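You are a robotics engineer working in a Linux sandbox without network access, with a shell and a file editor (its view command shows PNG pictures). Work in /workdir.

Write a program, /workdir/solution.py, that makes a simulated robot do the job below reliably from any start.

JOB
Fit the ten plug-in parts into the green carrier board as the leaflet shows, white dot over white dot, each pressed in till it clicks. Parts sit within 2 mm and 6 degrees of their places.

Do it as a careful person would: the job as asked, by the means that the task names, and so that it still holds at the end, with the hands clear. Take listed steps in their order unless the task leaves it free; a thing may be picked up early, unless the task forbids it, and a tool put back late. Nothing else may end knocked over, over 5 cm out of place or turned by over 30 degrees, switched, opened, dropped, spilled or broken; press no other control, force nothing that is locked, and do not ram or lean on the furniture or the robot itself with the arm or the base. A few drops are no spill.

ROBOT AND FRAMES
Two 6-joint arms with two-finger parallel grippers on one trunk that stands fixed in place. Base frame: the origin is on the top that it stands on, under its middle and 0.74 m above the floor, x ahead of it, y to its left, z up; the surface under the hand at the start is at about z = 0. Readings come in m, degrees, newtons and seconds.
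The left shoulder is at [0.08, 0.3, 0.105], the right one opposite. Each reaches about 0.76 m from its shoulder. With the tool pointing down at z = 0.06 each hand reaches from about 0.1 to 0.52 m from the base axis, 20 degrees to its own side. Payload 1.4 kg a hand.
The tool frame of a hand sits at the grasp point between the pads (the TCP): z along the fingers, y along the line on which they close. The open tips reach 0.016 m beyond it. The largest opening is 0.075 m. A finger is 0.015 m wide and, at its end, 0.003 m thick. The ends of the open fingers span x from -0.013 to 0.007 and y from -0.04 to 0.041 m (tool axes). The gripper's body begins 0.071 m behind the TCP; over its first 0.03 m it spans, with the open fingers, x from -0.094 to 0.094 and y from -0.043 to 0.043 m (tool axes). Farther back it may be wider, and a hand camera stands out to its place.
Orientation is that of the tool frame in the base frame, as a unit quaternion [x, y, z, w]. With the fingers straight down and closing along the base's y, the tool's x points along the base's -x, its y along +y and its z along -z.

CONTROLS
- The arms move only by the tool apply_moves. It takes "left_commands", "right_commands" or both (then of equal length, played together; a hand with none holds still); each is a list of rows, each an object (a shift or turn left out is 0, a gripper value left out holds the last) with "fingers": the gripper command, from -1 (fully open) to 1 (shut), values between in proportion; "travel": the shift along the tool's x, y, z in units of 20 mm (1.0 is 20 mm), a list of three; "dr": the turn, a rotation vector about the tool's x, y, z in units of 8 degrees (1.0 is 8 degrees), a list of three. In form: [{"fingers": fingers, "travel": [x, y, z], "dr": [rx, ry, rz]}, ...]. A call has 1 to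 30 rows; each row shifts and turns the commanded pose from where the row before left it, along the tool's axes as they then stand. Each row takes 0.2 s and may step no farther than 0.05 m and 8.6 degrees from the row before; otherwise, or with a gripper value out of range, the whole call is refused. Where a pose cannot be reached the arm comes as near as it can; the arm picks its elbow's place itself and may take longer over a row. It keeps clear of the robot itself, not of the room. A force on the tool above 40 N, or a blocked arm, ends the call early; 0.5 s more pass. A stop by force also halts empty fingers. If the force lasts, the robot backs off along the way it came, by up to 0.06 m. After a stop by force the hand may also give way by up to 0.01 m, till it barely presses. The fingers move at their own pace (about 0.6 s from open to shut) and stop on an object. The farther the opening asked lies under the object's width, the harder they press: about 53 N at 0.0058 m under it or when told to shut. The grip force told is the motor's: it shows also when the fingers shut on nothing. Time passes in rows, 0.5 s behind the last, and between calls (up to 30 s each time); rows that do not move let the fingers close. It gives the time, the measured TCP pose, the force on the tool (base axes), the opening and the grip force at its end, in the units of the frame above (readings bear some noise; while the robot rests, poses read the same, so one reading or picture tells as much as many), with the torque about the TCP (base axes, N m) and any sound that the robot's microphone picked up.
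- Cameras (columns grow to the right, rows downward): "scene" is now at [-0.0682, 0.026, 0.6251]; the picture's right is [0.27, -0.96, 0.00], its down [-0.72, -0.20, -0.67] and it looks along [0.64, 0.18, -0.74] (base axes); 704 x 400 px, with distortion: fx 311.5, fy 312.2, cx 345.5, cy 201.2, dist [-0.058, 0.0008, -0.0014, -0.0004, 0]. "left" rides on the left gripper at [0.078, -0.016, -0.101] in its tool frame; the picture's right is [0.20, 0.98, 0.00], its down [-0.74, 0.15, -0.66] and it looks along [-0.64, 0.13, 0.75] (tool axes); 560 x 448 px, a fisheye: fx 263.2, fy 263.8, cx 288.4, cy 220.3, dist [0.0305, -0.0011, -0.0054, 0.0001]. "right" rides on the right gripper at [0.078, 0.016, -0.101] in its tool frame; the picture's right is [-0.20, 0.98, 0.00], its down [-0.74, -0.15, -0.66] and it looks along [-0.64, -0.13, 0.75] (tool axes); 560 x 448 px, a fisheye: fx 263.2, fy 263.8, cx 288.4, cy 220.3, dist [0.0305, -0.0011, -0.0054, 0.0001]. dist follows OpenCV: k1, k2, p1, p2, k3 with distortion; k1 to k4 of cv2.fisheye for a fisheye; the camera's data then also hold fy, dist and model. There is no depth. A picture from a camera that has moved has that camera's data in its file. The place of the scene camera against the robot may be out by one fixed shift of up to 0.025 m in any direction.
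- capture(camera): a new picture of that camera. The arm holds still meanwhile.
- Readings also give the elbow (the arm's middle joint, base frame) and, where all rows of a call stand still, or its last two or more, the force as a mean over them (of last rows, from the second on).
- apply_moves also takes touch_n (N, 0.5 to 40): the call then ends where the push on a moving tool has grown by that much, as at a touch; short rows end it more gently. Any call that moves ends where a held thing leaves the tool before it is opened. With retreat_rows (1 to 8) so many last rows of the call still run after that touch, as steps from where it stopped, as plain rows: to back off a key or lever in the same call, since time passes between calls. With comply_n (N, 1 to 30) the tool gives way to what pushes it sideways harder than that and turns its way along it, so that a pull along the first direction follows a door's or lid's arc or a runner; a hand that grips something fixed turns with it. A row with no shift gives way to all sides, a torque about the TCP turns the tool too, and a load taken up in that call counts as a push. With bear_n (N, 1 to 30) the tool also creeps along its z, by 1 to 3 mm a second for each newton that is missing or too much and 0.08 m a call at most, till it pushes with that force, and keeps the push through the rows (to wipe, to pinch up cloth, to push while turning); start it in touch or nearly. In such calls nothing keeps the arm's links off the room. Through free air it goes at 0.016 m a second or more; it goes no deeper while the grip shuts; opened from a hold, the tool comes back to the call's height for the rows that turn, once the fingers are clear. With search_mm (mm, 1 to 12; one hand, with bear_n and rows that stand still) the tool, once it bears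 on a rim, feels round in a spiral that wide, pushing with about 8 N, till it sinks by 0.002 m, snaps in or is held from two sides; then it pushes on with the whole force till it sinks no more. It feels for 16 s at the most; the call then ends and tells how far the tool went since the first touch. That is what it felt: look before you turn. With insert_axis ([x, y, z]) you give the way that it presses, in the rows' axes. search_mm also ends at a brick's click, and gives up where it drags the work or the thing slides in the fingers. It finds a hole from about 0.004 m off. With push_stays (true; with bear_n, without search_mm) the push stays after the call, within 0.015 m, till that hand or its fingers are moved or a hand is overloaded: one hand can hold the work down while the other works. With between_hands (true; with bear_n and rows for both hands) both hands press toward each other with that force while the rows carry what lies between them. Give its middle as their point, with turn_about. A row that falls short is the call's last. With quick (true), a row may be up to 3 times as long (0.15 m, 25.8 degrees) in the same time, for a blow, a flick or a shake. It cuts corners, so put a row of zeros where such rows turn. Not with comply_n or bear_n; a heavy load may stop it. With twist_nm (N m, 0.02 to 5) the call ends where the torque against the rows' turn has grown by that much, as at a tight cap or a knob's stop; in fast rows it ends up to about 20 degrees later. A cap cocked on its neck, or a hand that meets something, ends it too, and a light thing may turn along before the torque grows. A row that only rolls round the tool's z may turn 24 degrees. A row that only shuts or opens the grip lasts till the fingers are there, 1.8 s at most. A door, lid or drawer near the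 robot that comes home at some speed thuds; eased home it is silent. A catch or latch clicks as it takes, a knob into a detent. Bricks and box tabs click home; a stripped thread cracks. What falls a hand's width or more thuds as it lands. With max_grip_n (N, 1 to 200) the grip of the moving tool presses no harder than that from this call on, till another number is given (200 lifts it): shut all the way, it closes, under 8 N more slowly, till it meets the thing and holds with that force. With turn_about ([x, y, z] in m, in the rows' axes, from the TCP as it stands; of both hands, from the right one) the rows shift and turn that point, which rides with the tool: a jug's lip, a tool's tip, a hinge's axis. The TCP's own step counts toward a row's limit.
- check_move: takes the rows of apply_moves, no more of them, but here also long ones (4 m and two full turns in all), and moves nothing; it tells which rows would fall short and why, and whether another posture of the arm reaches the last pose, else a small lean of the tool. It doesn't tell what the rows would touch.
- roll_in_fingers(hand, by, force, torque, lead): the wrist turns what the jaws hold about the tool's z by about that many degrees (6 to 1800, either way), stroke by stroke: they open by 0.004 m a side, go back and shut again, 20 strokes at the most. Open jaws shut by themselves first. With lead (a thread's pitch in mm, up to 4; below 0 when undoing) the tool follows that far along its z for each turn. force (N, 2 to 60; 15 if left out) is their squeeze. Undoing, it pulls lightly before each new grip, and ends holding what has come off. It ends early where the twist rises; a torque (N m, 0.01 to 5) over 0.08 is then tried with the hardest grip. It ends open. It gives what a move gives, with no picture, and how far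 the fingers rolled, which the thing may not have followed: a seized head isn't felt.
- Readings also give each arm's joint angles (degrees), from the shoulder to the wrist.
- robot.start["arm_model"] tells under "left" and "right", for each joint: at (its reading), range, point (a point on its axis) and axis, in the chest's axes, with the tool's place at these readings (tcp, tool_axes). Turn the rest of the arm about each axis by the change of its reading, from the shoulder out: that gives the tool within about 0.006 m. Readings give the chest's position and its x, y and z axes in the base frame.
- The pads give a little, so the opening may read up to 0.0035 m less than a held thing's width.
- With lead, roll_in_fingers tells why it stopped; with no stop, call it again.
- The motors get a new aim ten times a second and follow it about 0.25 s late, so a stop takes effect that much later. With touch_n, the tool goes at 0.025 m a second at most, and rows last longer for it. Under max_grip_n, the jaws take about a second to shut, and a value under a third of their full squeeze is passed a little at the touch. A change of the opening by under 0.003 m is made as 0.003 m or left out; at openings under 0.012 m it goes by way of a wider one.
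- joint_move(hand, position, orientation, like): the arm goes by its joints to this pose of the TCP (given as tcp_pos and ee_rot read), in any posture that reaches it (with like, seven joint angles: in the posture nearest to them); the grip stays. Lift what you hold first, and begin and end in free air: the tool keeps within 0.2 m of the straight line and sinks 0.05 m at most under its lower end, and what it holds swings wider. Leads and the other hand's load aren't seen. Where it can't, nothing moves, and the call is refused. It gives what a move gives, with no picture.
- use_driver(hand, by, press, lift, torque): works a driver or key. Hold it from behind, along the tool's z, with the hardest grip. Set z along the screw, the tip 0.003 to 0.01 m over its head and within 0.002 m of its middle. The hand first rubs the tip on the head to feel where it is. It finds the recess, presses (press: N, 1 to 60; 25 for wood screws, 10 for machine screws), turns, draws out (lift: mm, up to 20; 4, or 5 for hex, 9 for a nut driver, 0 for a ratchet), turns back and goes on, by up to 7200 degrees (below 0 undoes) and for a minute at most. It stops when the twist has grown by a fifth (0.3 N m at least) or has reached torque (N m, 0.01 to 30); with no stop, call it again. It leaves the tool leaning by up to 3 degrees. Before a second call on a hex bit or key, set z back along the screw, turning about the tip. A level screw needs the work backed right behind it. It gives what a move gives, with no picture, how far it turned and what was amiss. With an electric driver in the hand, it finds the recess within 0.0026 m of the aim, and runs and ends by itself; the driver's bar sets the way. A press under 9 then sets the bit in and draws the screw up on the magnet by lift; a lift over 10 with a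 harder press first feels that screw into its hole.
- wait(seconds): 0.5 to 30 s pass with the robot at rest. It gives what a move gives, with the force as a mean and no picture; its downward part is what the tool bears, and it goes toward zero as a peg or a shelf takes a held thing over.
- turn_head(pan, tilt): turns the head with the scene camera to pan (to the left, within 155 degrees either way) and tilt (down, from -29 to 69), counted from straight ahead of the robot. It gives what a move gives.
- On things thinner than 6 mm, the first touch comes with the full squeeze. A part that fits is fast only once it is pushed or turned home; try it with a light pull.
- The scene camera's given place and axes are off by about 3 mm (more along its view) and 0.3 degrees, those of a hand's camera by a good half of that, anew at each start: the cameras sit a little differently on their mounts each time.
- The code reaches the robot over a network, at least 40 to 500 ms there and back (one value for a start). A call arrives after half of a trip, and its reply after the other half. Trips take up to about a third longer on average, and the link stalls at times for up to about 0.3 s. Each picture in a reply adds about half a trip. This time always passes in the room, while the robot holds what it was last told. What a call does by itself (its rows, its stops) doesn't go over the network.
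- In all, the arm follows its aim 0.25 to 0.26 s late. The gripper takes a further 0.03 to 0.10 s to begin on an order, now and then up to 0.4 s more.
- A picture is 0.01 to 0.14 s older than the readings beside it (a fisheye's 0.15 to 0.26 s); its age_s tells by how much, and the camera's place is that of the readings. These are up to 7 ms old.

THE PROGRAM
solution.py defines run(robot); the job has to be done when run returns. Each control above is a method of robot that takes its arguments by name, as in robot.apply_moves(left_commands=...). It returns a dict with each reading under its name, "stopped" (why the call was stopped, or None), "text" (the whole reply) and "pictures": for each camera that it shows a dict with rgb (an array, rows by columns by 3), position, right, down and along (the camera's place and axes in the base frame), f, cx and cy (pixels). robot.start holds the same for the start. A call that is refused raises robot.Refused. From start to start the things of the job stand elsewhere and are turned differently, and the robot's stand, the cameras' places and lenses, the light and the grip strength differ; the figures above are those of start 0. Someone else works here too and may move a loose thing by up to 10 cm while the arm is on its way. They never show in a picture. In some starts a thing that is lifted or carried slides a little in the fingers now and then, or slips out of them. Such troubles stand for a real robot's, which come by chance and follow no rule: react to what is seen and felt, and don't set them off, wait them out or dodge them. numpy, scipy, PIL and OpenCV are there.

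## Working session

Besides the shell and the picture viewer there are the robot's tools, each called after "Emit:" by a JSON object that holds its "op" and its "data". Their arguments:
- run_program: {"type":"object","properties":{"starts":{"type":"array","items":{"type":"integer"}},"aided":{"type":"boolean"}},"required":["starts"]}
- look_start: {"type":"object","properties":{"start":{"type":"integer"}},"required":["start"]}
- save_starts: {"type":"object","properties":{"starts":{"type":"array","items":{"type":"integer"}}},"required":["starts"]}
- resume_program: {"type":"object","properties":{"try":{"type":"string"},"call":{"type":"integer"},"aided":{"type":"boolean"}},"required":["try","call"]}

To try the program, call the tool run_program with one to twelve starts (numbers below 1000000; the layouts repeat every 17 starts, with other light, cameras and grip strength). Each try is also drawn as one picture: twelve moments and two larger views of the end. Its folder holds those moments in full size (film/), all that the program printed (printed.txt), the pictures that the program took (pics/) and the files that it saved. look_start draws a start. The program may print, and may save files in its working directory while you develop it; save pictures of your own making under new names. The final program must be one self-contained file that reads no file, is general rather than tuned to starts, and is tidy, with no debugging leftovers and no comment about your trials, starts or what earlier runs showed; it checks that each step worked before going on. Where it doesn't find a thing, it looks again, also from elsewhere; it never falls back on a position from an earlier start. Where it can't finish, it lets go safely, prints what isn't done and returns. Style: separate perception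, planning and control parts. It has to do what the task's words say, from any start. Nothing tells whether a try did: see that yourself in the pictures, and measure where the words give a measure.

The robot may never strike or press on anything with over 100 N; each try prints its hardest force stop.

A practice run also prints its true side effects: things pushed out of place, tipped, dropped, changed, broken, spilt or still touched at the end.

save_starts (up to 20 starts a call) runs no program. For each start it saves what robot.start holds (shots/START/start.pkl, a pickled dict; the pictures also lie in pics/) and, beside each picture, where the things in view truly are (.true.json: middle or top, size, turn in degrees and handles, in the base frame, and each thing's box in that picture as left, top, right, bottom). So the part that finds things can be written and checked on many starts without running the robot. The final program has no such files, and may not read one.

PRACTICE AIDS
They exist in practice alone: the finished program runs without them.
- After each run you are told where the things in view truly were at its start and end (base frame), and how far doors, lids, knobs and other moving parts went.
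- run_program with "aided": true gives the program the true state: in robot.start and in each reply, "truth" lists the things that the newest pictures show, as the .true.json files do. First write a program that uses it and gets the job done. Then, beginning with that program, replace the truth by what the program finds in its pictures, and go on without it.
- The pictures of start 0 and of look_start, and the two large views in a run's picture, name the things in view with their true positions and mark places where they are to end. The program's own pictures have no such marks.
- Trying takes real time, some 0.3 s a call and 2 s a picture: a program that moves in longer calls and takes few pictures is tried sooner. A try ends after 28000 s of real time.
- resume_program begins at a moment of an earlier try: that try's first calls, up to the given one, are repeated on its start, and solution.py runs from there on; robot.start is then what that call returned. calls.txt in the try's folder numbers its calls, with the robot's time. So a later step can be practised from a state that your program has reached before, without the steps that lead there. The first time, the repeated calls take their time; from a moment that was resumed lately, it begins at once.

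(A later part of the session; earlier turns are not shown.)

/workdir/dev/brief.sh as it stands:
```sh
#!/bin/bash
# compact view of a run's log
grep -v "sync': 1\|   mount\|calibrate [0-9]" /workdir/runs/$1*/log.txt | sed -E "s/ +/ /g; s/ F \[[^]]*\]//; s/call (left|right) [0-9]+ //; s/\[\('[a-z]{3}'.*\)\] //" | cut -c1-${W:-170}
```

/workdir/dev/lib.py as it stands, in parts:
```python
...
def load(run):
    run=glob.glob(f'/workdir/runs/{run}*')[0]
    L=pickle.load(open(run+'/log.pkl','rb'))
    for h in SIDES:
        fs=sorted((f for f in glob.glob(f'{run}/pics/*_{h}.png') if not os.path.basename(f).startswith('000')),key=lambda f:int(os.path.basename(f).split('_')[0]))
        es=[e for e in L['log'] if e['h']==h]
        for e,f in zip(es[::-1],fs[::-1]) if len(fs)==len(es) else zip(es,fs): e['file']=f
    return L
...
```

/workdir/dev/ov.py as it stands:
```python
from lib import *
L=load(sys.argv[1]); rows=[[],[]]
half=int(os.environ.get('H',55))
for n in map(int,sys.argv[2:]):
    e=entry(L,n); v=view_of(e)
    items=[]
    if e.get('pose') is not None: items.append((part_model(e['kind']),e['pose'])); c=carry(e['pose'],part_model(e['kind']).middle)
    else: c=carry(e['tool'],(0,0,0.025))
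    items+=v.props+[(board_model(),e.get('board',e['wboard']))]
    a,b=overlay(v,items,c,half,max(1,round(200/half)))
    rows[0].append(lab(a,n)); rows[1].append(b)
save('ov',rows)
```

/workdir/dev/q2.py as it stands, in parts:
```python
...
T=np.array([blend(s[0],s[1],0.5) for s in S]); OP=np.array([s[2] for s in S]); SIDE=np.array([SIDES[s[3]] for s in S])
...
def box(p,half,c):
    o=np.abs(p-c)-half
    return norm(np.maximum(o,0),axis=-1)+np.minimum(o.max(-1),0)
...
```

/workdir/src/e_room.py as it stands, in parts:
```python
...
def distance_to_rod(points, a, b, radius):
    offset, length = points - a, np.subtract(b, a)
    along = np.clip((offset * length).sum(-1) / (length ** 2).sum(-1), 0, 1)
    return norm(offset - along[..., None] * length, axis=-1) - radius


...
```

```bash
cd /workdir/dev; cat > q6.py <<'E'
from q2 import *
def run(fing,body,cam):
    nf,nb=len(fing)*4,len(body)*4
    x0=np.r_[np.ravel(fing),np.ravel(body),np.ravel(cam),[48,110,60]].astype(float)
    def geo(x):
        f,b,c=x[:nf].reshape(-1,4),x[nf:nf+nb].reshape(-1,4),x[nf+nb:-3].reshape(-1,4)
        N=len(T); pts=[];rs=[]
        for s in (-1,1):
            p=np.tile(f[:,:3],(N,1,1)); p[...,1]=s*(p[...,1]+OP[:,None]*500); pts.append(p); rs.append(f[:,3])
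            pts.append(np.tile(b[:,:3]*(1,s,1),(N,1,1))); rs.append(b[:,3])
        p=np.tile(c[:,:3],(N,1,1)); p[...,1]*=SIDE[:,None]; pts.append(p); rs.append(c[:,3])
        p=np.concatenate(pts,1); r=np.concatenate(rs)
        W=np.einsum('nij,nkj->nki',T[:,:3,:3],p)+T[:,None,:3,3]*1000
        R,H,bz=x[-3:]
        return distance_to_rod(W,np.array((60,300,0.)),np.array((60,300,H)),R)-r, box(W,(36,102,100),(60,300,bz-100))-r
    def f(x):
        a,b=geo(x); return np.r_[np.minimum(a,b).min(1),(x-x0)*0.1]
    o=least_squares(f,x0,loss='soft_l1',f_scale=2,max_nfev=60); r=f(o.x)[:len(T)]
    print(np.percentile(r,[1,5,25,50,75,95,99]).round(1)); print(o.x[:-3].reshape(-1,4).round().tolist()); print(o.x[-3:].round(1))
    a,b=geo(o.x); print(np.bincount(np.minimum(a,b).argmin(1)), (a.min(1)<b.min(1)).mean())
    for h in (-1,1): print(h,np.percentile(r[SIDE==h],[5,25,50,75,95]).round(1))
run([(0,0,5,14),(-20,2,-22,22),(-45,6,-55,30),(0,15,-50,20)],[(0,25,-85,25),(-35,28,-85,30),(-76,29,-84,30),(-46,10,-149,36)],[(92,19,-108,23)])
run([(0,0,5,14),(-18,2,-22,25),(-30,6,-58,36)],[(-15,25,-85,32),(-74,29,-84,30),(-46,0,-149,42)],[(92,19,-108,23)])
E
python q6.py
```

```text
1231
[-15.9  -9.   -2.9   0.1   2.6   8.1  17.5]
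[[1.0, -5.0, 0.0, 13.0], [-27.0, 7.0, -4.0, 5.0], [-46.0, 8.0, -65.0, 27.0], [8.0, 22.0, -45.0, 5.0], [3.0, 44.0, -75.0, 4.0], [-33.0, 30.0, -86.0, 18.0], [-76.0, 23.0, -79.0, 24.0], [-40.0, 30.0, -202.0, 26.0], [92.0, 19.0, -85.0, 10.0]]
[ 58.7 104.7  62.8]
[132  35  85  80  46  15  43   3 134  98  76 145  66  13  21   4 235] 0.5605199025182778
-1 [-8.8 -2.5  0.1  2.4  7.6]
1 [-10.6  -3.6  -0.2   3.    8.9]
[-14.9  -9.2  -3.4   0.    3.4   9.3  18.8]
[[-2.0, -6.0, 5.0, 12.0], [-6.0, -3.0, -32.0, 25.0], [-35.0, -2.0, -62.0, 33.0], [-1.0, 35.0, -76.0, 12.0], [-70.0, 18.0, -79.0, 29.0], [-44.0, 8.0, -159.0, 29.0], [92.0, 20.0, -84.0, 9.0]]
[ 60.6 104.1  61.4]
[ 91 137  79  73  57   3 123 185 100 105  36   5 237] 0.5678310316815597
-1 [-9.1 -3.2  0.   3.2  9.1]
1 [-10.6  -3.9  -0.1   3.9  10.3]
```

```bash
cd /workdir; grep -h "out of reach" runs/*/printed.txt runs/*/log.txt | grep "call " | cut -c1-520 | head -5;  W=170 dev/brief.sh 028_start14 | awk -F'[][ ]' '$2>=60 && $2<=150' | grep "===\|miss\|grasped\|in hand\|seen ex\|LANDED\|snap" | cut -c1-150
```

```text
[133 344s]    call left 30 {} [115.8 212.2  76.2] F [-1.2, -0.2, 2.5] w 44.00 left hand out of reach, approached as far as the arm can: row 29 (row 29: the arm would meet the robot's body; short by 0.004 m and 0.0 degrees)
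[135 347s]    call left 4 {} [117.1 206.2  74. ] F [0.4, 1.2, 1.3] w 44.00 left hand out of reach, approached as far as the arm can: row 2 (row 2: the arm would meet the robot's body; short by 0.008 m and 1.0 degrees)
[137 349s]    call left 3 {} [115.9 209.1  73.8] F [0.3, -1.9, 1.1] w 44.00 left hand out of reach, approached as far as the arm can: row 2 (row 2: the arm would meet the robot's body; short by 0.013 m and 1.0 degrees)
[139 352s]    call left 3 {} [115.4 209.6  73.1] F [-0.1, 2.1, -0.4] w 44.00 left hand out of reach, approached as far as the arm can: row 2 (row 2: the arm would meet the robot's body; short by 0.014 m and 1.0 degrees)
[141 355s]    call left 3 {} [118.4 205.7  72.6] F [0.0, -0.6, 1.0] w 44.00 left hand out of reach, approached as far as the arm can: row 2 (row 2: the arm would meet the robot's body; short by 0.013 m and 2.0 degrees)
[66 145s] LANDED aimed [0.14 0.53] by readings [-1.1 0. 3.4 -1. 0.3 0.1] 8 [0.1, 1.6, 0] [0.6, 1.2, 0]
[71 154s] miss [-0.1 -1.6 0. ] drift [-0.5 -1. 0. ]
[81 165s] LANDED aimed [0.26 0.69] by readings [ 0.6 1.1 4.4 -0.9 0.3 0.1] 6 [-0.2, 0.6, -2] [0.2, 0.3, -1]
[86 173s] miss [ 0.7 -0.7 0. ] drift [0. 0.8 0. ]
[99 188s] LANDED aimed [0.19 0.51] by readings [ 0.6 -0. 5.6 -1.5 0.2 0. ] 8 [-0.7, 0.8, -1] [-0.1, -0.7, -2]
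[102 192s] miss [ 0.6 -0.7 0. ] drift [ 0.4 -1.3 0. ]
[115 205s] LANDED aimed [-0.12 0.7 ] by readings [ 0.7 2.7 11.3 -0.8 0.2 0.2] 8 [0.2, 0.6, -2] [0.1, 0.8, -2]
[118 208s] miss [0.4 5.8 0. ] drift [1.2 1.7 0. ]
[126 217s] LANDED aimed [-0.33 0.33] by readings [-0.6 0.7 3.2 -1.2 0.1 0.1] 4 [0.4, 1.6, -1] [0.3, 0.3, -1]
[131 226s] miss [ 0.1 -1.3 0. ] drift [ 0.2 -0.3 0. ]
[142 238s] LANDED aimed [-0.34 0.35] by readings [ 0.2 1. 4. -1.2 0.3 0. ] 7 [0.5, 0.6, -1] [0.3, -0.1, -1]
[147 246s] miss [ 0.7 -0.6 0. ] drift [0.7 1.1 0. ]
```

```bash
cd /workdir; W=170 dev/brief.sh 028_start14 | awk -F'[][ ]' '$2>=28 && $2<=73 || $2>=156 && $2<=186' | cut -c1-150; cd dev; H=45 python ov.py 028_start14 $(python -c "
from lib import *
L=load('028_start14'); print(*[e['n'] for e in L['log'] if 36<=e['n']<=86 and e.get('tag') in ('held','socket')][:6])")
```

```text
[32 100s] seen exactly driver 0.82 [480.5 135.3 -0. ] y-22.3 whole | vs truth [ 2. 0. -1.] yaw 1 tilt 0/0
[32 100s] plan left 1.0 w 15.20 pitch 0 cant 0 final
[37 106s] grasped w 14.10 N 50.30 off [-0.2 -0.5 0.3 0.1 0.1 0. ]
[39 108s] in hand p 0.88 [0.2 0.1 0.1] | vs truth [ 1. 1. -1.] yaw -0 tilt 1/1
[44 117s] socket b 0.91 [0.4 0.4 0.1] same (0.92, 0, 0) OFF [-1.0, 1.0, 15.6, -0.1, -0.1, -0.1]
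[48 123s] LANDED aimed [0. 0.] by readings [-0.5 -0.4 4.1 -0.9 0.3 -0.2] 3 [1.0, 0.8, -2] [-0.3, 0.1, -1]
[49 125s] {'bear_n': 12} [361.1 160.4 52.9] w 14.10 
[50 125s] socket b 0.91 [ 0.4 1.2 -0.5] same (0.93, 0, 0) OFF [-0.3, -1.1, 4.4, -1.0, 0.3, -0.3]
[51 128s] {'bear_n': 20} [360.4 160.5 52.4] w 14.10 
[52 130s] {'bear_n': 30} [360.2 161.6 49. ] w 14.10 
[53 131s] miss [-0.1 -1.9 0. ] drift [-0.3 -1.1 0. ]
[56 134s] socket b 0.91 [0.4 0.6 0.2] same (0.86, 0, 0) OFF [-0.7, -0.4, 15.9, -0.2, -0.3, -0.1]
[66 145s] LANDED aimed [0.14 0.53] by readings [-1.1 0. 3.4 -1. 0.3 0.1] 8 [0.1, 1.6, 0] [0.6, 1.2, 0]
[67 147s] {'bear_n': 12} [362.7 161.5 50.8] w 14.10 
[68 147s] socket b 0.91 [-0.2 1.4 -0.7] same (0.88, 0, 0) OFF [-0.4, -0.5, 3.8, -0.9, 0.2, -0.1]
[69 150s] {'bear_n': 20} [361.9 161.1 50.6] w 14.10 
[70 153s] {'bear_n': 30} [360.3 162. 48.6] w 14.10 
[71 154s] miss [-0.1 -1.6 0. ] drift [-0.5 -1. 0. ]
[156 258s] SETBACK the part doesn't go in
[156 258s] ===== 0 driver [440. 320. 10.7]
[156 258s] plan left 6.0 w 15.00 pitch 0 cant 1 final
[160 266s] seen exactly driver 0.80 [443.8 319.2 -0. ] y-58.9 whole | vs truth [ 1. -2. -1.] yaw 0 tilt 0/0
[160 266s] plan left 6.0 w 15.00 pitch 0 cant 0 final
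[165 272s] grasped w 14.10 N 49.20 off [-0.9 0.3 0.4 -0. -0.2 0.1]
[167 273s] in hand p 0.72 [-0.1 -0. -0. ] | vs truth [ 1. -2. 0.] yaw 0 tilt 1/1
[172 281s] socket b 0.77 [-0.9 1. 1.6] same (0.93, 0, 0) OFF [1.4, 1.1, 15.0, -0.3, -1.4, -0.2]
[182 292s] LANDED aimed [0. 0.] by readings [-1.2 -1.3 1.6 -1.1 0.6 0.1] 8 [0.8, 1.1, -2] [1.1, 0.7, -2]
[183 294s] {'bear_n': 12} [360.9 163. 53.5] w 14.10 
[184 294s] socket b 0.73 [-0.8 1.6 0.7] same (0.92, 0, 0) OFF [-1.1, -1.4, 2.2, -0.5, 0.4, 0.0]
[185 297s] {'bear_n': 20} [360.6 163.9 52.7] w 14.10 
[186 300s] {'bear_n': 30} [358.7 165.2 49.9] w 14.10 
```

View /workdir/tmp/ov.png

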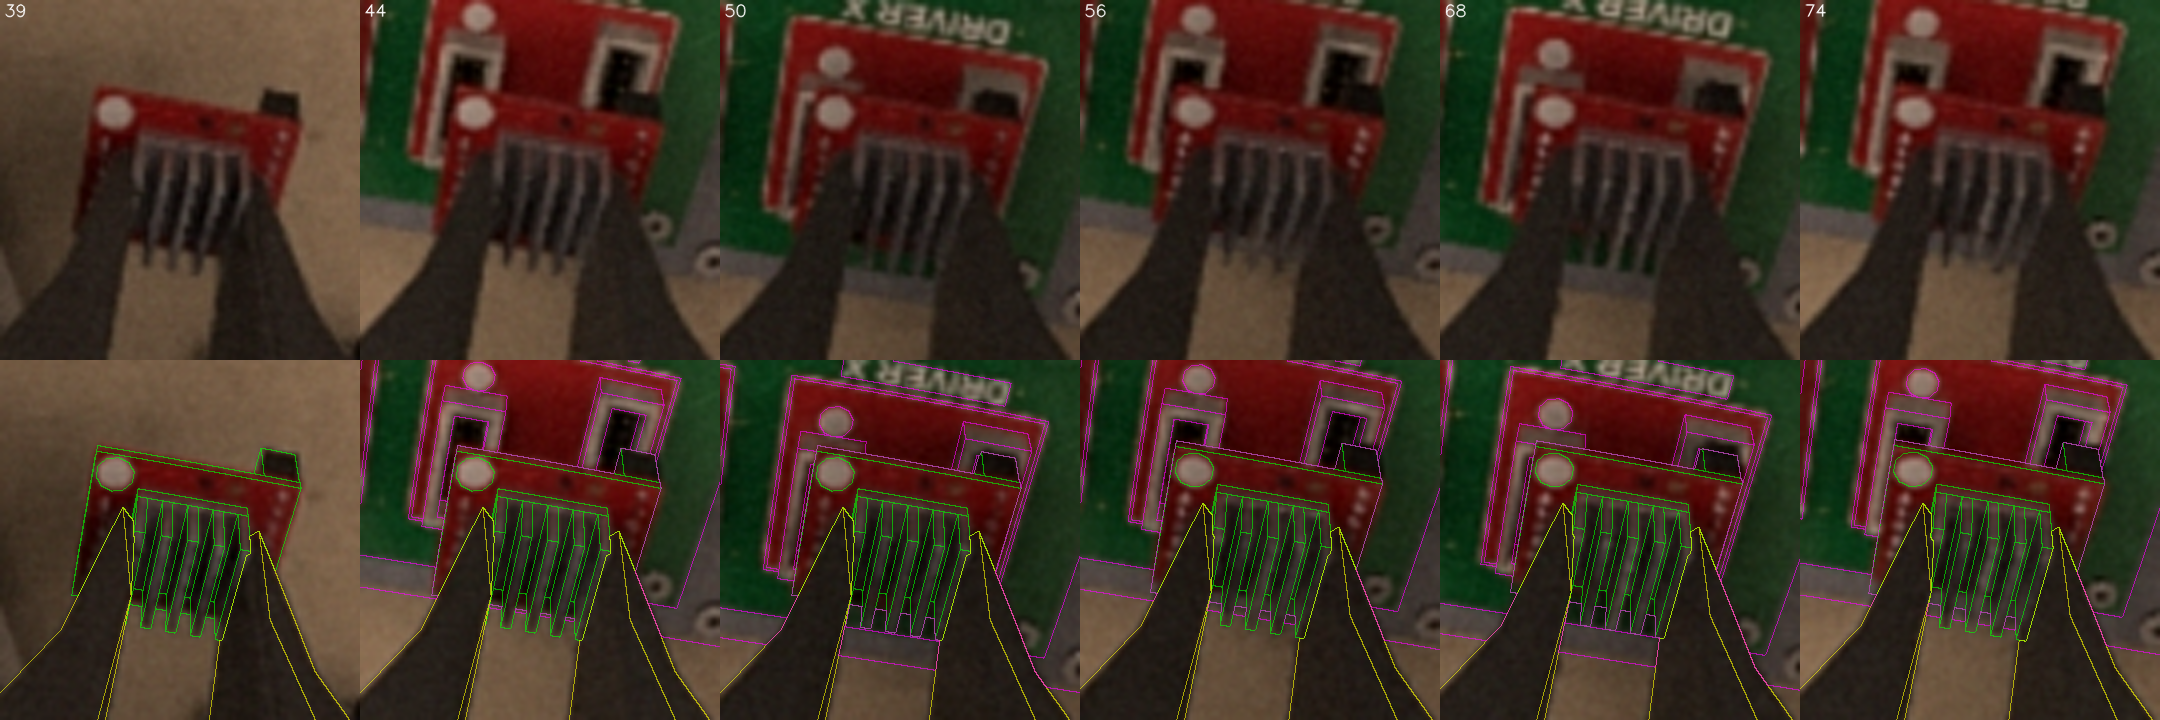

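```bash
cd /workdir; awk -F'[][ ]' '$2>=44 && $2<=235' runs/028_start14/log.txt | grep "bear_n\|socket b\|===" | sed -E "s/ +/ /g; s/call left [0-9]+ //; s/socket b [0-9.]+ \[[^]]*\]//; s/same \([^)]*\)//" | cut -c1-130 | head -70; python dev/land.py 028 | tail -12
```

```text
[44 117s]   OFF [-1.0, 1.0, 15.6, -0.1, -0.1, -0.1]
[49 125s] {'bear_n': 12} [361.1 160.4 52.9] F [6.5, -2.2, 13.5] w 14.10 
[50 125s]   OFF [-0.3, -1.1, 4.4, -1.0, 0.3, -0.3]
[51 128s] {'bear_n': 20} [360.4 160.5 52.4] F [5.0, -1.7, 19.0] w 14.10 
[52 130s] {'bear_n': 30} [360.2 161.6 49. ] F [4.0, 0.1, 28.3] w 14.10 
[56 134s]   OFF [-0.7, -0.4, 15.9, -0.2, -0.3, -0.1]
[67 147s] {'bear_n': 12} [362.7 161.5 50.8] F [5.6, -2.3, 12.1] w 14.10 
[68 147s]   OFF [-0.4, -0.5, 3.8, -0.9, 0.2, -0.1]
[69 150s] {'bear_n': 20} [361.9 161.1 50.6] F [4.7, -1.3, 19.4] w 14.10 
[70 153s] {'bear_n': 30} [360.3 162. 48.6] F [5.3, 0.8, 28.7] w 14.10 
[74 156s]   OFF [0.1, -1.4, 16.4, -0.6, -0.4, -0.1]
[82 167s] {'bear_n': 12} [365.4 160.5 46.9] F [1.8, -0.2, 11.8] w 14.10 
[83 167s]   OFF [0.3, 1.5, 2.1, -0.6, 0.3, 0.0]
[84 170s] {'bear_n': 20} [364.7 160. 46.7] F [5.3, -1.9, 20.8] w 14.10 
[85 172s] {'bear_n': 30} [362.7 160.9 44.7] F [2.4, -0.3, 28.7] w 14.10 
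[89 176s]   OFF [0.4, -1.2, 17.3, -0.5, -0.2, -0.3]
[100 190s] {'bear_n': 12} [365.7 160.7 47. ] F [-1.1, 0.4, 10.8] w 14.10 
[101 190s]   OFF [0.6, -0.8, 5.9, -1.4, 0.2, 0.0]
[105 194s]   OFF [-0.1, -2.1, 16.0, -0.9, -0.1, -0.1]
[116 206s] {'bear_n': 12} [368.6 160.4 53. ] F [0.3, 0.7, 12.9] w 14.10 
[117 206s]   OFF [1.1, 2.4, 11.8, -0.8, 0.2, 0.2]
[121 211s]   OFF [-1.1, 1.7, 17.6, -0.3, -0.1, 0.2]
[127 219s] {'bear_n': 12} [363.2 160.8 50.3] F [6.4, -1.9, 12.9] w 14.10 
[128 219s]   OFF [-0.2, 0.1, 3.4, -1.2, 0.0, 0.1]
[129 222s] {'bear_n': 20} [362.7 160.8 50. ] F [6.5, -1.2, 20.3] w 14.10 
[130 225s] {'bear_n': 30} [361. 162. 47.9] F [4.4, -0.2, 28.7] w 14.10 
[134 228s]   OFF [-1.2, -0.3, 17.1, -0.4, -0.2, 0.2]
[143 240s] {'bear_n': 12} [365.8 160.5 46.7] F [6.0, -2.1, 12.9] w 14.10 
[144 240s]   OFF [0.3, 1.4, 2.4, -1.0, 0.3, 0.1]
[145 243s] {'bear_n': 20} [365.4 160.6 46.4] F [4.5, -1.9, 20.0] w 14.10 
[146 245s] {'bear_n': 30} [363.2 160.8 44.5] F [2.4, -0.9, 29.5] w 14.10 
[156 258s] ===== 0 driver [440. 320. 10.7]
[172 281s]   OFF [1.4, 1.1, 15.0, -0.3, -1.4, -0.2]
[183 294s] {'bear_n': 12} [360.9 163. 53.5] F [4.3, -3.9, 12.3] w 14.10 
[184 294s]   OFF [-1.1, -1.4, 2.2, -0.5, 0.4, 0.0]
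[185 297s] {'bear_n': 20} [360.6 163.9 52.7] F [1.6, -1.6, 19.8] w 14.10 
[186 300s] {'bear_n': 30} [358.7 165.2 49.9] F [0.8, -2.9, 30.2] w 14.10 
[190 303s]   OFF [0.7, -1.0, 13.4, -0.6, -0.9, -0.4]
[201 316s] {'bear_n': 12} [363.3 160.9 52. ] F [3.7, -2.7, 13.2] w 14.10 
[202 316s]   OFF [-0.9, 0.5, 4.5, -1.0, 0.4, 0.3]
[206 320s]   OFF [1.5, -0.5, 13.5, -0.5, -1.2, -0.2]
[210 326s] {'bear_n': 12} [362.4 160.2 46.9] F [1.0, -1.5, 11.9] w 14.10 heard: snap
[211 326s]   OFF [-0.8, -0.7, 0.8, -0.7, 0.2, 0.5]
[213 328s]   OFF [-0.7, -0.7, 0.8, -0.7, 0.2, 0.5]
[216 332s] ===== 1 driver [366.3 292.6 10.4]
[232 358s]   OFF [1.6, 0.3, 19.2, 0.0, 0.0, -0.4]
  366 6 radio [ 448.2 -123. 9.5]       right 7.0  [ 1. -3. -0.]   b 0.83 [ 1.2 0.6 -0.3]    n=1 first [[0.3, 0.1, 2.5]] fin [0.4, -0.0, 1.6, 0.1, -0.5, 0.0]
028_start6
   60 0 driver [385. 161.4 10.4]       left 6.0  [-2. -0. -1.]   b 0.77 [-1.6 0. -0.2]     n=2 first [[-1.6, 0.4, 5.0]] fin [0.6, -0.3, -0.3, -0.3, 0.3, 0.2]
  114 1 driver [ 195.7 -151.8 10.4]    right 1.0  [-2. -3. -1.]   b 0.92 [-0.7 0.1 -0. ]    n=1 first [[-0.4, 0.2, 4.0]] fin [-0.3, 0.8, -0.6, 0.2, 0.7, -0.1]
  142 2 driver [ 126.7 -170.4 10.4]    right 1.0  [-2. -3. -1.]   b 0.92 [-1.1 -1.1 -0.2]   n=4 first [[1.5, -1.2, 4.7]] fin [-0.0, 0.3, -0.1, -0.5, -0.5, 0.1]
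  231 3 regulator [160. -80. 10.]      right 7.0  [-2. -3. -0.]   b 0.85 [0.4 0.4 0.5]      n=2 first [[-0.5, -0.7, 3.0]] fin [0.8, -0.1, 1.1, -0.4, -0.7, -0.1]
  269 4 processor [168. -16.7 7. ]     right 7.0  [-3. -2. -0.]   b 0.88 [ 0.2 -1.4 -0.3]   n=2 first [[0.4, 0.7, 4.7]] fin [0.7, -0.2, 1.4, -0.3, -0.3, -0.3]
  311 5 sensor [260.9 208.8 9. ]       left 1.0  [-3. -1. -0.]   b 0.90 [ 0.4 -0.8 -1.8]   n=1 first [[-0.3, -0.5, 2.0]] fin [-0.1, -0.3, 0.9, -0.6, -0.0, 0.3]
028_start9
   34 0 driver [358. 271.5 10.4]       left 6.0  [-1. -0. -1.]   b 0.78 [-1.9 -0.6 2. ]    n=2 first [[-0.8, -0.6, 2.9]] fin [-0.1, -0.4, -0.6, -0.9, 1.1, -0.2]
  121 1 driver [160. -80. 10.4]        left 1.0  [-1. -2. -1.]   b 0.91 [ 0.2 -0.4 -0.3]   n=1 first [[-0.4, 1.0, -1.5]] fin [-0.2, 1.5, -2.6, -0.4, -0.1, 0.2]
  153 2 driver [220.4 -88.9 10.4]      left 6.0  [-1. -2. -1.]   b 0.84 [ 0.3 -0.9 0.1]    n=2 first [[-1.2, -1.3, 3.9]] fin [0.1, 0.1, -0.7, -0.0, 0.3, -0.0]
```

```bash
cd /workdir && wc -l src/* && cat src/0_head.py src/a_geometry.py src/a_kinematics.py src/b_solids.py
```

```text
    14 src/0_head.py
    80 src/a_geometry.py
    86 src/a_kinematics.py
    84 src/b_solids.py
   177 src/b_things.py
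   260 src/c_render.py
   234 src/d_views.py
   159 src/d_z_finding.py
   142 src/e_room.py
   253 src/e_z_plans.py
   234 src/f_control.py
   432 src/g_job.py
  2155 total
"""Fits the ten plug-in parts into the green carrier board."""

import itertools
import re
from collections import namedtuple
from contextlib import suppress
from functools import cached_property, lru_cache, partial

import cv2
import numpy as np
from scipy import sparse
from scipy.optimize import least_squares
from scipy.spatial import ConvexHull
from scipy.spatial.transform import Rotation
# =============================================================================
# GEOMETRY
# =============================================================================

rad, deg, inv, norm = np.radians, np.degrees, np.linalg.inv, np.linalg.norm
MM = 0.001
X, Y, Z = range(3)
UP = np.array([0.0, 0.0, 1.0])


def frame(rotation=np.eye(3), at=(0, 0, 0)):
    pose = np.eye(4)
    pose[:3, :3], pose[:3, 3] = rotation, at
    return pose


def shift(x, y, z):
    return frame(at=(x, y, z))


def spin(axis, angle, at=(0, 0, 0)):
    """A frame turned about one of the axes; many frames for many angles."""
    pose = np.zeros(np.shape(angle) + (4, 4))
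    i, j = (axis + 1) % 3, (axis + 2) % 3
    pose[..., axis, axis] = pose[..., 3, 3] = 1
    pose[..., i, i] = pose[..., j, j] = np.cos(angle)
    pose[..., j, i], pose[..., i, j], pose[..., :3, 3] = np.sin(angle), -np.sin(angle), at
    return pose


def place_of(pose):
    return pose[..., :3, 3]


def carry(pose, points):
    """Points taken from a frame into its parent; one set of them for each of many frames."""
    offset = place_of(pose) if pose.ndim == 2 else place_of(pose)[..., None, :]
    return np.asarray(points, float) @ np.swapaxes(pose[..., :3, :3], -1, -2) + offset


def nudge(pose, twist):
    """The pose after a shift and a turn in its own axes."""
    return pose @ frame(cv2.Rodrigues(np.asarray(twist[3:], float))[0], twist[:3])


def twist_between(a, b):
    step = inv(a) @ b
    return np.concatenate([place_of(step), Rotation.from_matrix(step[..., :3, :3]).as_rotvec()], -1)


def blend(a, b, share):
    return nudge(a, twist_between(a, b) * share)


def gap_between(a, b):
    """The distance and the angle between two poses."""
    twist = twist_between(a, b)
    return norm(twist[:3]), norm(twist[3:])


def raised(pose, height):
    return shift(0, 0, height) @ pose


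def along_sight(pose, eye, plane):
    """A pose moved along the line from an eye, till its origin lies in a frame's x-y plane."""
    sight = place_of(pose) - eye
    return shift(*sight * -place_of(inv(plane) @ pose)[Z] / (plane[:3, Z] @ sight)) @ pose


def heading(pose):
    return np.arctan2(pose[1, 0], pose[0, 0])


def unit(vector):
    return np.asarray(vector, float) / norm(vector)


def span(a, b, spacing):
    return np.linspace(a, b, 2 + int(norm(np.subtract(a, b)) / spacing))
# =============================================================================
# MODELS: the arms
# =============================================================================

SIDES = {"left": -1, "right": 1}
JOINT_LIMITS = rad([[-148, 173], [-88, 118], [2, 175], [-88, 88], [2, 178], [-118, 118]])
UPPER_ARM, FOREARM, ELBOW_BEND = 0.264, np.hypot(0.06, 0.245), np.arctan2(0.06, 0.245)
WRIST_TO_TCP = np.array([0.044, 0.0, 0.1663])
TIP = 0.0163              # how far the fingertips reach beyond the TCP
FULL_OPENING = 0.075
WRIST_SAG = rad([0, 0, 0, 0.77, 0, 0])   # how far the wrist gives under a hand that is held out level


def tool_at(at, yaw, pitch=0.0):
    """Fingers down, the camera on the side away from yaw; a pitch above 0 lowers the camera."""
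    return spin(Z, yaw, at) @ spin(Y, np.pi - pitch)


def pitch_of(tool):
    return np.arctan2(-tool[..., Z, X], -tool[..., Z, Z])


class Arm:
    """One arm's kinematics. 'Read' poses are those that the robot reckons, 'true' ones are calibrated."""

    def __init__(self, name):
        self.name, self.side = name, SIDES[name]
        self.foot = np.array([0.06, -0.3 * self.side, 0.105])
        right = unit([-self.side * 0.203, 0.979, 0])
        along = unit(np.cross(right, np.cross([-0.643, -self.side * 0.133, 0.754], right)))
        self.mount = frame(np.array([right, np.cross(along, right), along]).T, (0.078, self.side * 0.016, -0.101))
        self.base_error, self.joint_errors, self.tool_error = np.eye(4), np.zeros(6), np.eye(4)

    def links(self, joints):
        """The frames of the shoulder, the elbow, the two wrist joints and the tool."""
        q = np.moveaxis(joints, -1, 0)
        shoulder = spin(Z, self.side * q[0], self.foot) @ spin(Y, q[1], (0.02, 0, 0))
        elbow = shoulder @ spin(Y, q[2], (0, 0, UPPER_ARM))
        wrist = elbow @ spin(Y, q[3], (-0.06, 0, 0.245))
        roll = wrist @ spin(X, self.side * (q[4] - np.pi / 2), (0, 0, 0.074)) @ spin(Z, self.side * q[5])
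        return shoulder, elbow, wrist, roll, roll @ shift(*WRIST_TO_TCP)

    def read_pose(self, joints):
        return self.links(joints)[-1]

    def _misreading(self, joints):
        return self.joint_errors + WRIST_SAG * np.sin(joints[..., 1:4].sum(-1, keepdims=True))

    def true_links(self, joints):
        *links, tool = self.links(joints + self._misreading(joints))
        return [self.base_error @ link for link in (*links, tool @ self.tool_error)]

    def true_pose(self, joints):
        return self.true_links(joints)[-1]

    def read_joints(self, pose):
        """The joint angles for a read pose, whatever their limits; NaN where it is too far."""
        x, y, z = np.moveaxis(place_of(pose) - pose[..., :3, :3] @ WRIST_TO_TCP - self.foot, -1, 0)
        yaw = np.arctan2(y, x)
        turn = spin(Z, -yaw) @ pose
        pitch = np.arctan2(turn[..., X, Z], turn[..., Z, Z]) % (2 * np.pi)
        out, up = np.hypot(x, y) - 0.02 - 0.074 * np.sin(pitch), z - 0.074 * np.cos(pitch)
        cosine = (out ** 2 + up ** 2 - UPPER_ARM ** 2 - FOREARM ** 2) / (2 * UPPER_ARM * FOREARM)
        bend = np.arccos(np.where(np.abs(cosine) < 0.97, cosine, np.nan))
        shoulder = np.arctan2(out, up) - np.arctan2(FOREARM * np.sin(bend), UPPER_ARM + FOREARM * cosine)
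        return np.stack([self.side * yaw, shoulder, bend + ELBOW_BEND, pitch - shoulder - bend - ELBOW_BEND,
                         np.pi / 2 - self.side * np.arcsin(np.clip(turn[..., Y, Z], -1, 1)),
                         self.side * np.arctan2(turn[..., Y, X], turn[..., Y, Y])], -1)

    def joints_for(self, pose):
        """The joint readings at which the tool truly has this pose."""
        joints = self.read_joints(inv(self.base_error) @ pose @ inv(self.tool_error))
        return joints - self._misreading(joints - self.joint_errors)

    def posture(self, swing, reach, height, roll=0.0):
        """Joint angles with the fingers about down, at some reach from the arm's foot."""
        joints = self.read_joints(tool_at((self.foot[X] + reach, self.foot[Y], height), 0))
        return within_limits(joints + (swing, 0, 0, 0, 0, roll))


def limit_margin(joints):
    return np.nan_to_num(np.minimum(joints - JOINT_LIMITS[:, 0], JOINT_LIMITS[:, 1] - joints).min(-1), nan=-1.0)


def within_limits(joints, margin=rad(2)):
    return np.clip(joints, JOINT_LIMITS[:, 0] + margin, JOINT_LIMITS[:, 1] - margin)
# =============================================================================
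# MODELS: the shapes of the board, the parts and the fingers (sizes in mm)
# =============================================================================

class Solid:
    """A convex body given by its planes, perhaps with a convex hollow that is open at the top."""

    def __init__(self, planes, faces, low, high):
        self.planes, self.faces = np.asarray(planes, float), np.asarray(faces, np.int16)
        self.low, self.high = np.asarray(low, float), np.asarray(high, float)
        self.hollow = None


def facing(normal):
    """Which of the six sides a normal points to, and that side's direction."""
    side = int(np.argmax(np.r_[normal, np.negative(normal)]))
    return side, np.vstack([np.eye(3), -np.eye(3)])[side]


class Model:
    """Solids whose faces have an expected colour, relative to that of the table."""

    def __init__(self):
        self.solids, self.tags, self._looks = [], {}, []

    def _face(self, name, material, side, normal):
        """The number of a face. Faces of one name, material and side share their colour."""
        if (name, material, side) not in self.tags:
            self.tags[name, material, side] = len(self._looks)
            self._looks.append((*MATERIALS[material], normal))
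        return self.tags[name, material, side]

    def colours(self, up):
        """The faces' colours under a light from above, which is given in the model's axes."""
        top, side, normal = self.looks
        return side + (top - side) * np.maximum(normal @ up, 0)[:, None]

    def _prism(self, name, material, normals, offsets, z, low, high):
        planes = [(*n, 0, d * MM) for n, d in zip(normals, offsets)] + [(0, 0, 1, z[1] * MM), (0, 0, -1, -z[0] * MM)]
        printed = z[1] - z[0] < 0.3
        faces = [self._face(name, material, *facing(UP if printed else plane[:3])) for plane in planes]
        return Solid(planes, faces, np.r_[low, z[0]] * MM, np.r_[high, z[1]] * MM)

    def _block(self, name, material, at, size, z):
        low, high = np.subtract(at, np.divide(size, 2)), np.add(at, np.divide(size, 2))
        return self._prism(name, material, [(1, 0), (-1, 0), (0, 1), (0, -1)],
                           [high[0], -low[0], high[1], -low[1]], z, low, high)

    def _disc(self, name, material, at, radius, z):
        count = 20 if radius > 4 else 10
        angles = np.arange(count) * 2 * np.pi / count
        normals = np.c_[np.cos(angles), np.sin(angles)]
        offsets = normals @ at + radius * (1 - 1.6 / count ** 2)
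        return self._prism(name, material, normals, offsets, z, np.subtract(at, radius), np.add(at, radius))

    def _shape(self, name, material, at, size, z):
        return (self._block if np.ndim(size) else self._disc)(name, material, at, size, z)

    def add(self, name, material, at, size, z):
        """A block (size: length and width) or an upright cylinder (size: radius) between two heights."""
        self.solids.append(self._shape(name, material, at, size, z))
        return self

    def hollow(self, name, lining, floor, at, size, bottom):
        """Hollows out the last solid from its top down to the given height."""
        outer = self.solids[-1]
        outer.hollow = self._shape(name, lining, at, size, (bottom, outer.high[2] / MM + 0.01))
        outer.hollow.faces[-1] = self._face(name, floor, "floor", UP)

    def add_hull(self, name, material, corners):
        corners = np.asarray(corners, float) * MM
        planes = np.unique(ConvexHull(corners).equations.round(7), axis=0) * (1, 1, 1, -1)
        faces = [self._face(name, material, *facing(plane[:3])) for plane in planes]
        self.solids.append(Solid(planes, faces, corners.min(0), corners.max(0)))
        return self

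    def done(self):
        grid = np.array(list(itertools.product((0, 0.25, 0.5, 0.75, 1), (0, 0.25, 0.5, 0.75, 1), (0, 1))))
        self.probes = np.array([s.low + grid * (s.high - s.low) for s in self.solids])
        self.points = self.probes.reshape(-1, 3)
        self.looks = np.array(self._looks).transpose(1, 0, 2)
        self.low, self.high = self.probes.min((0, 1)), self.probes.max((0, 1))
        self.middle, self.outline = (self.low + self.high) / 2, self.low + grid * (self.high - self.low)
        return self
```

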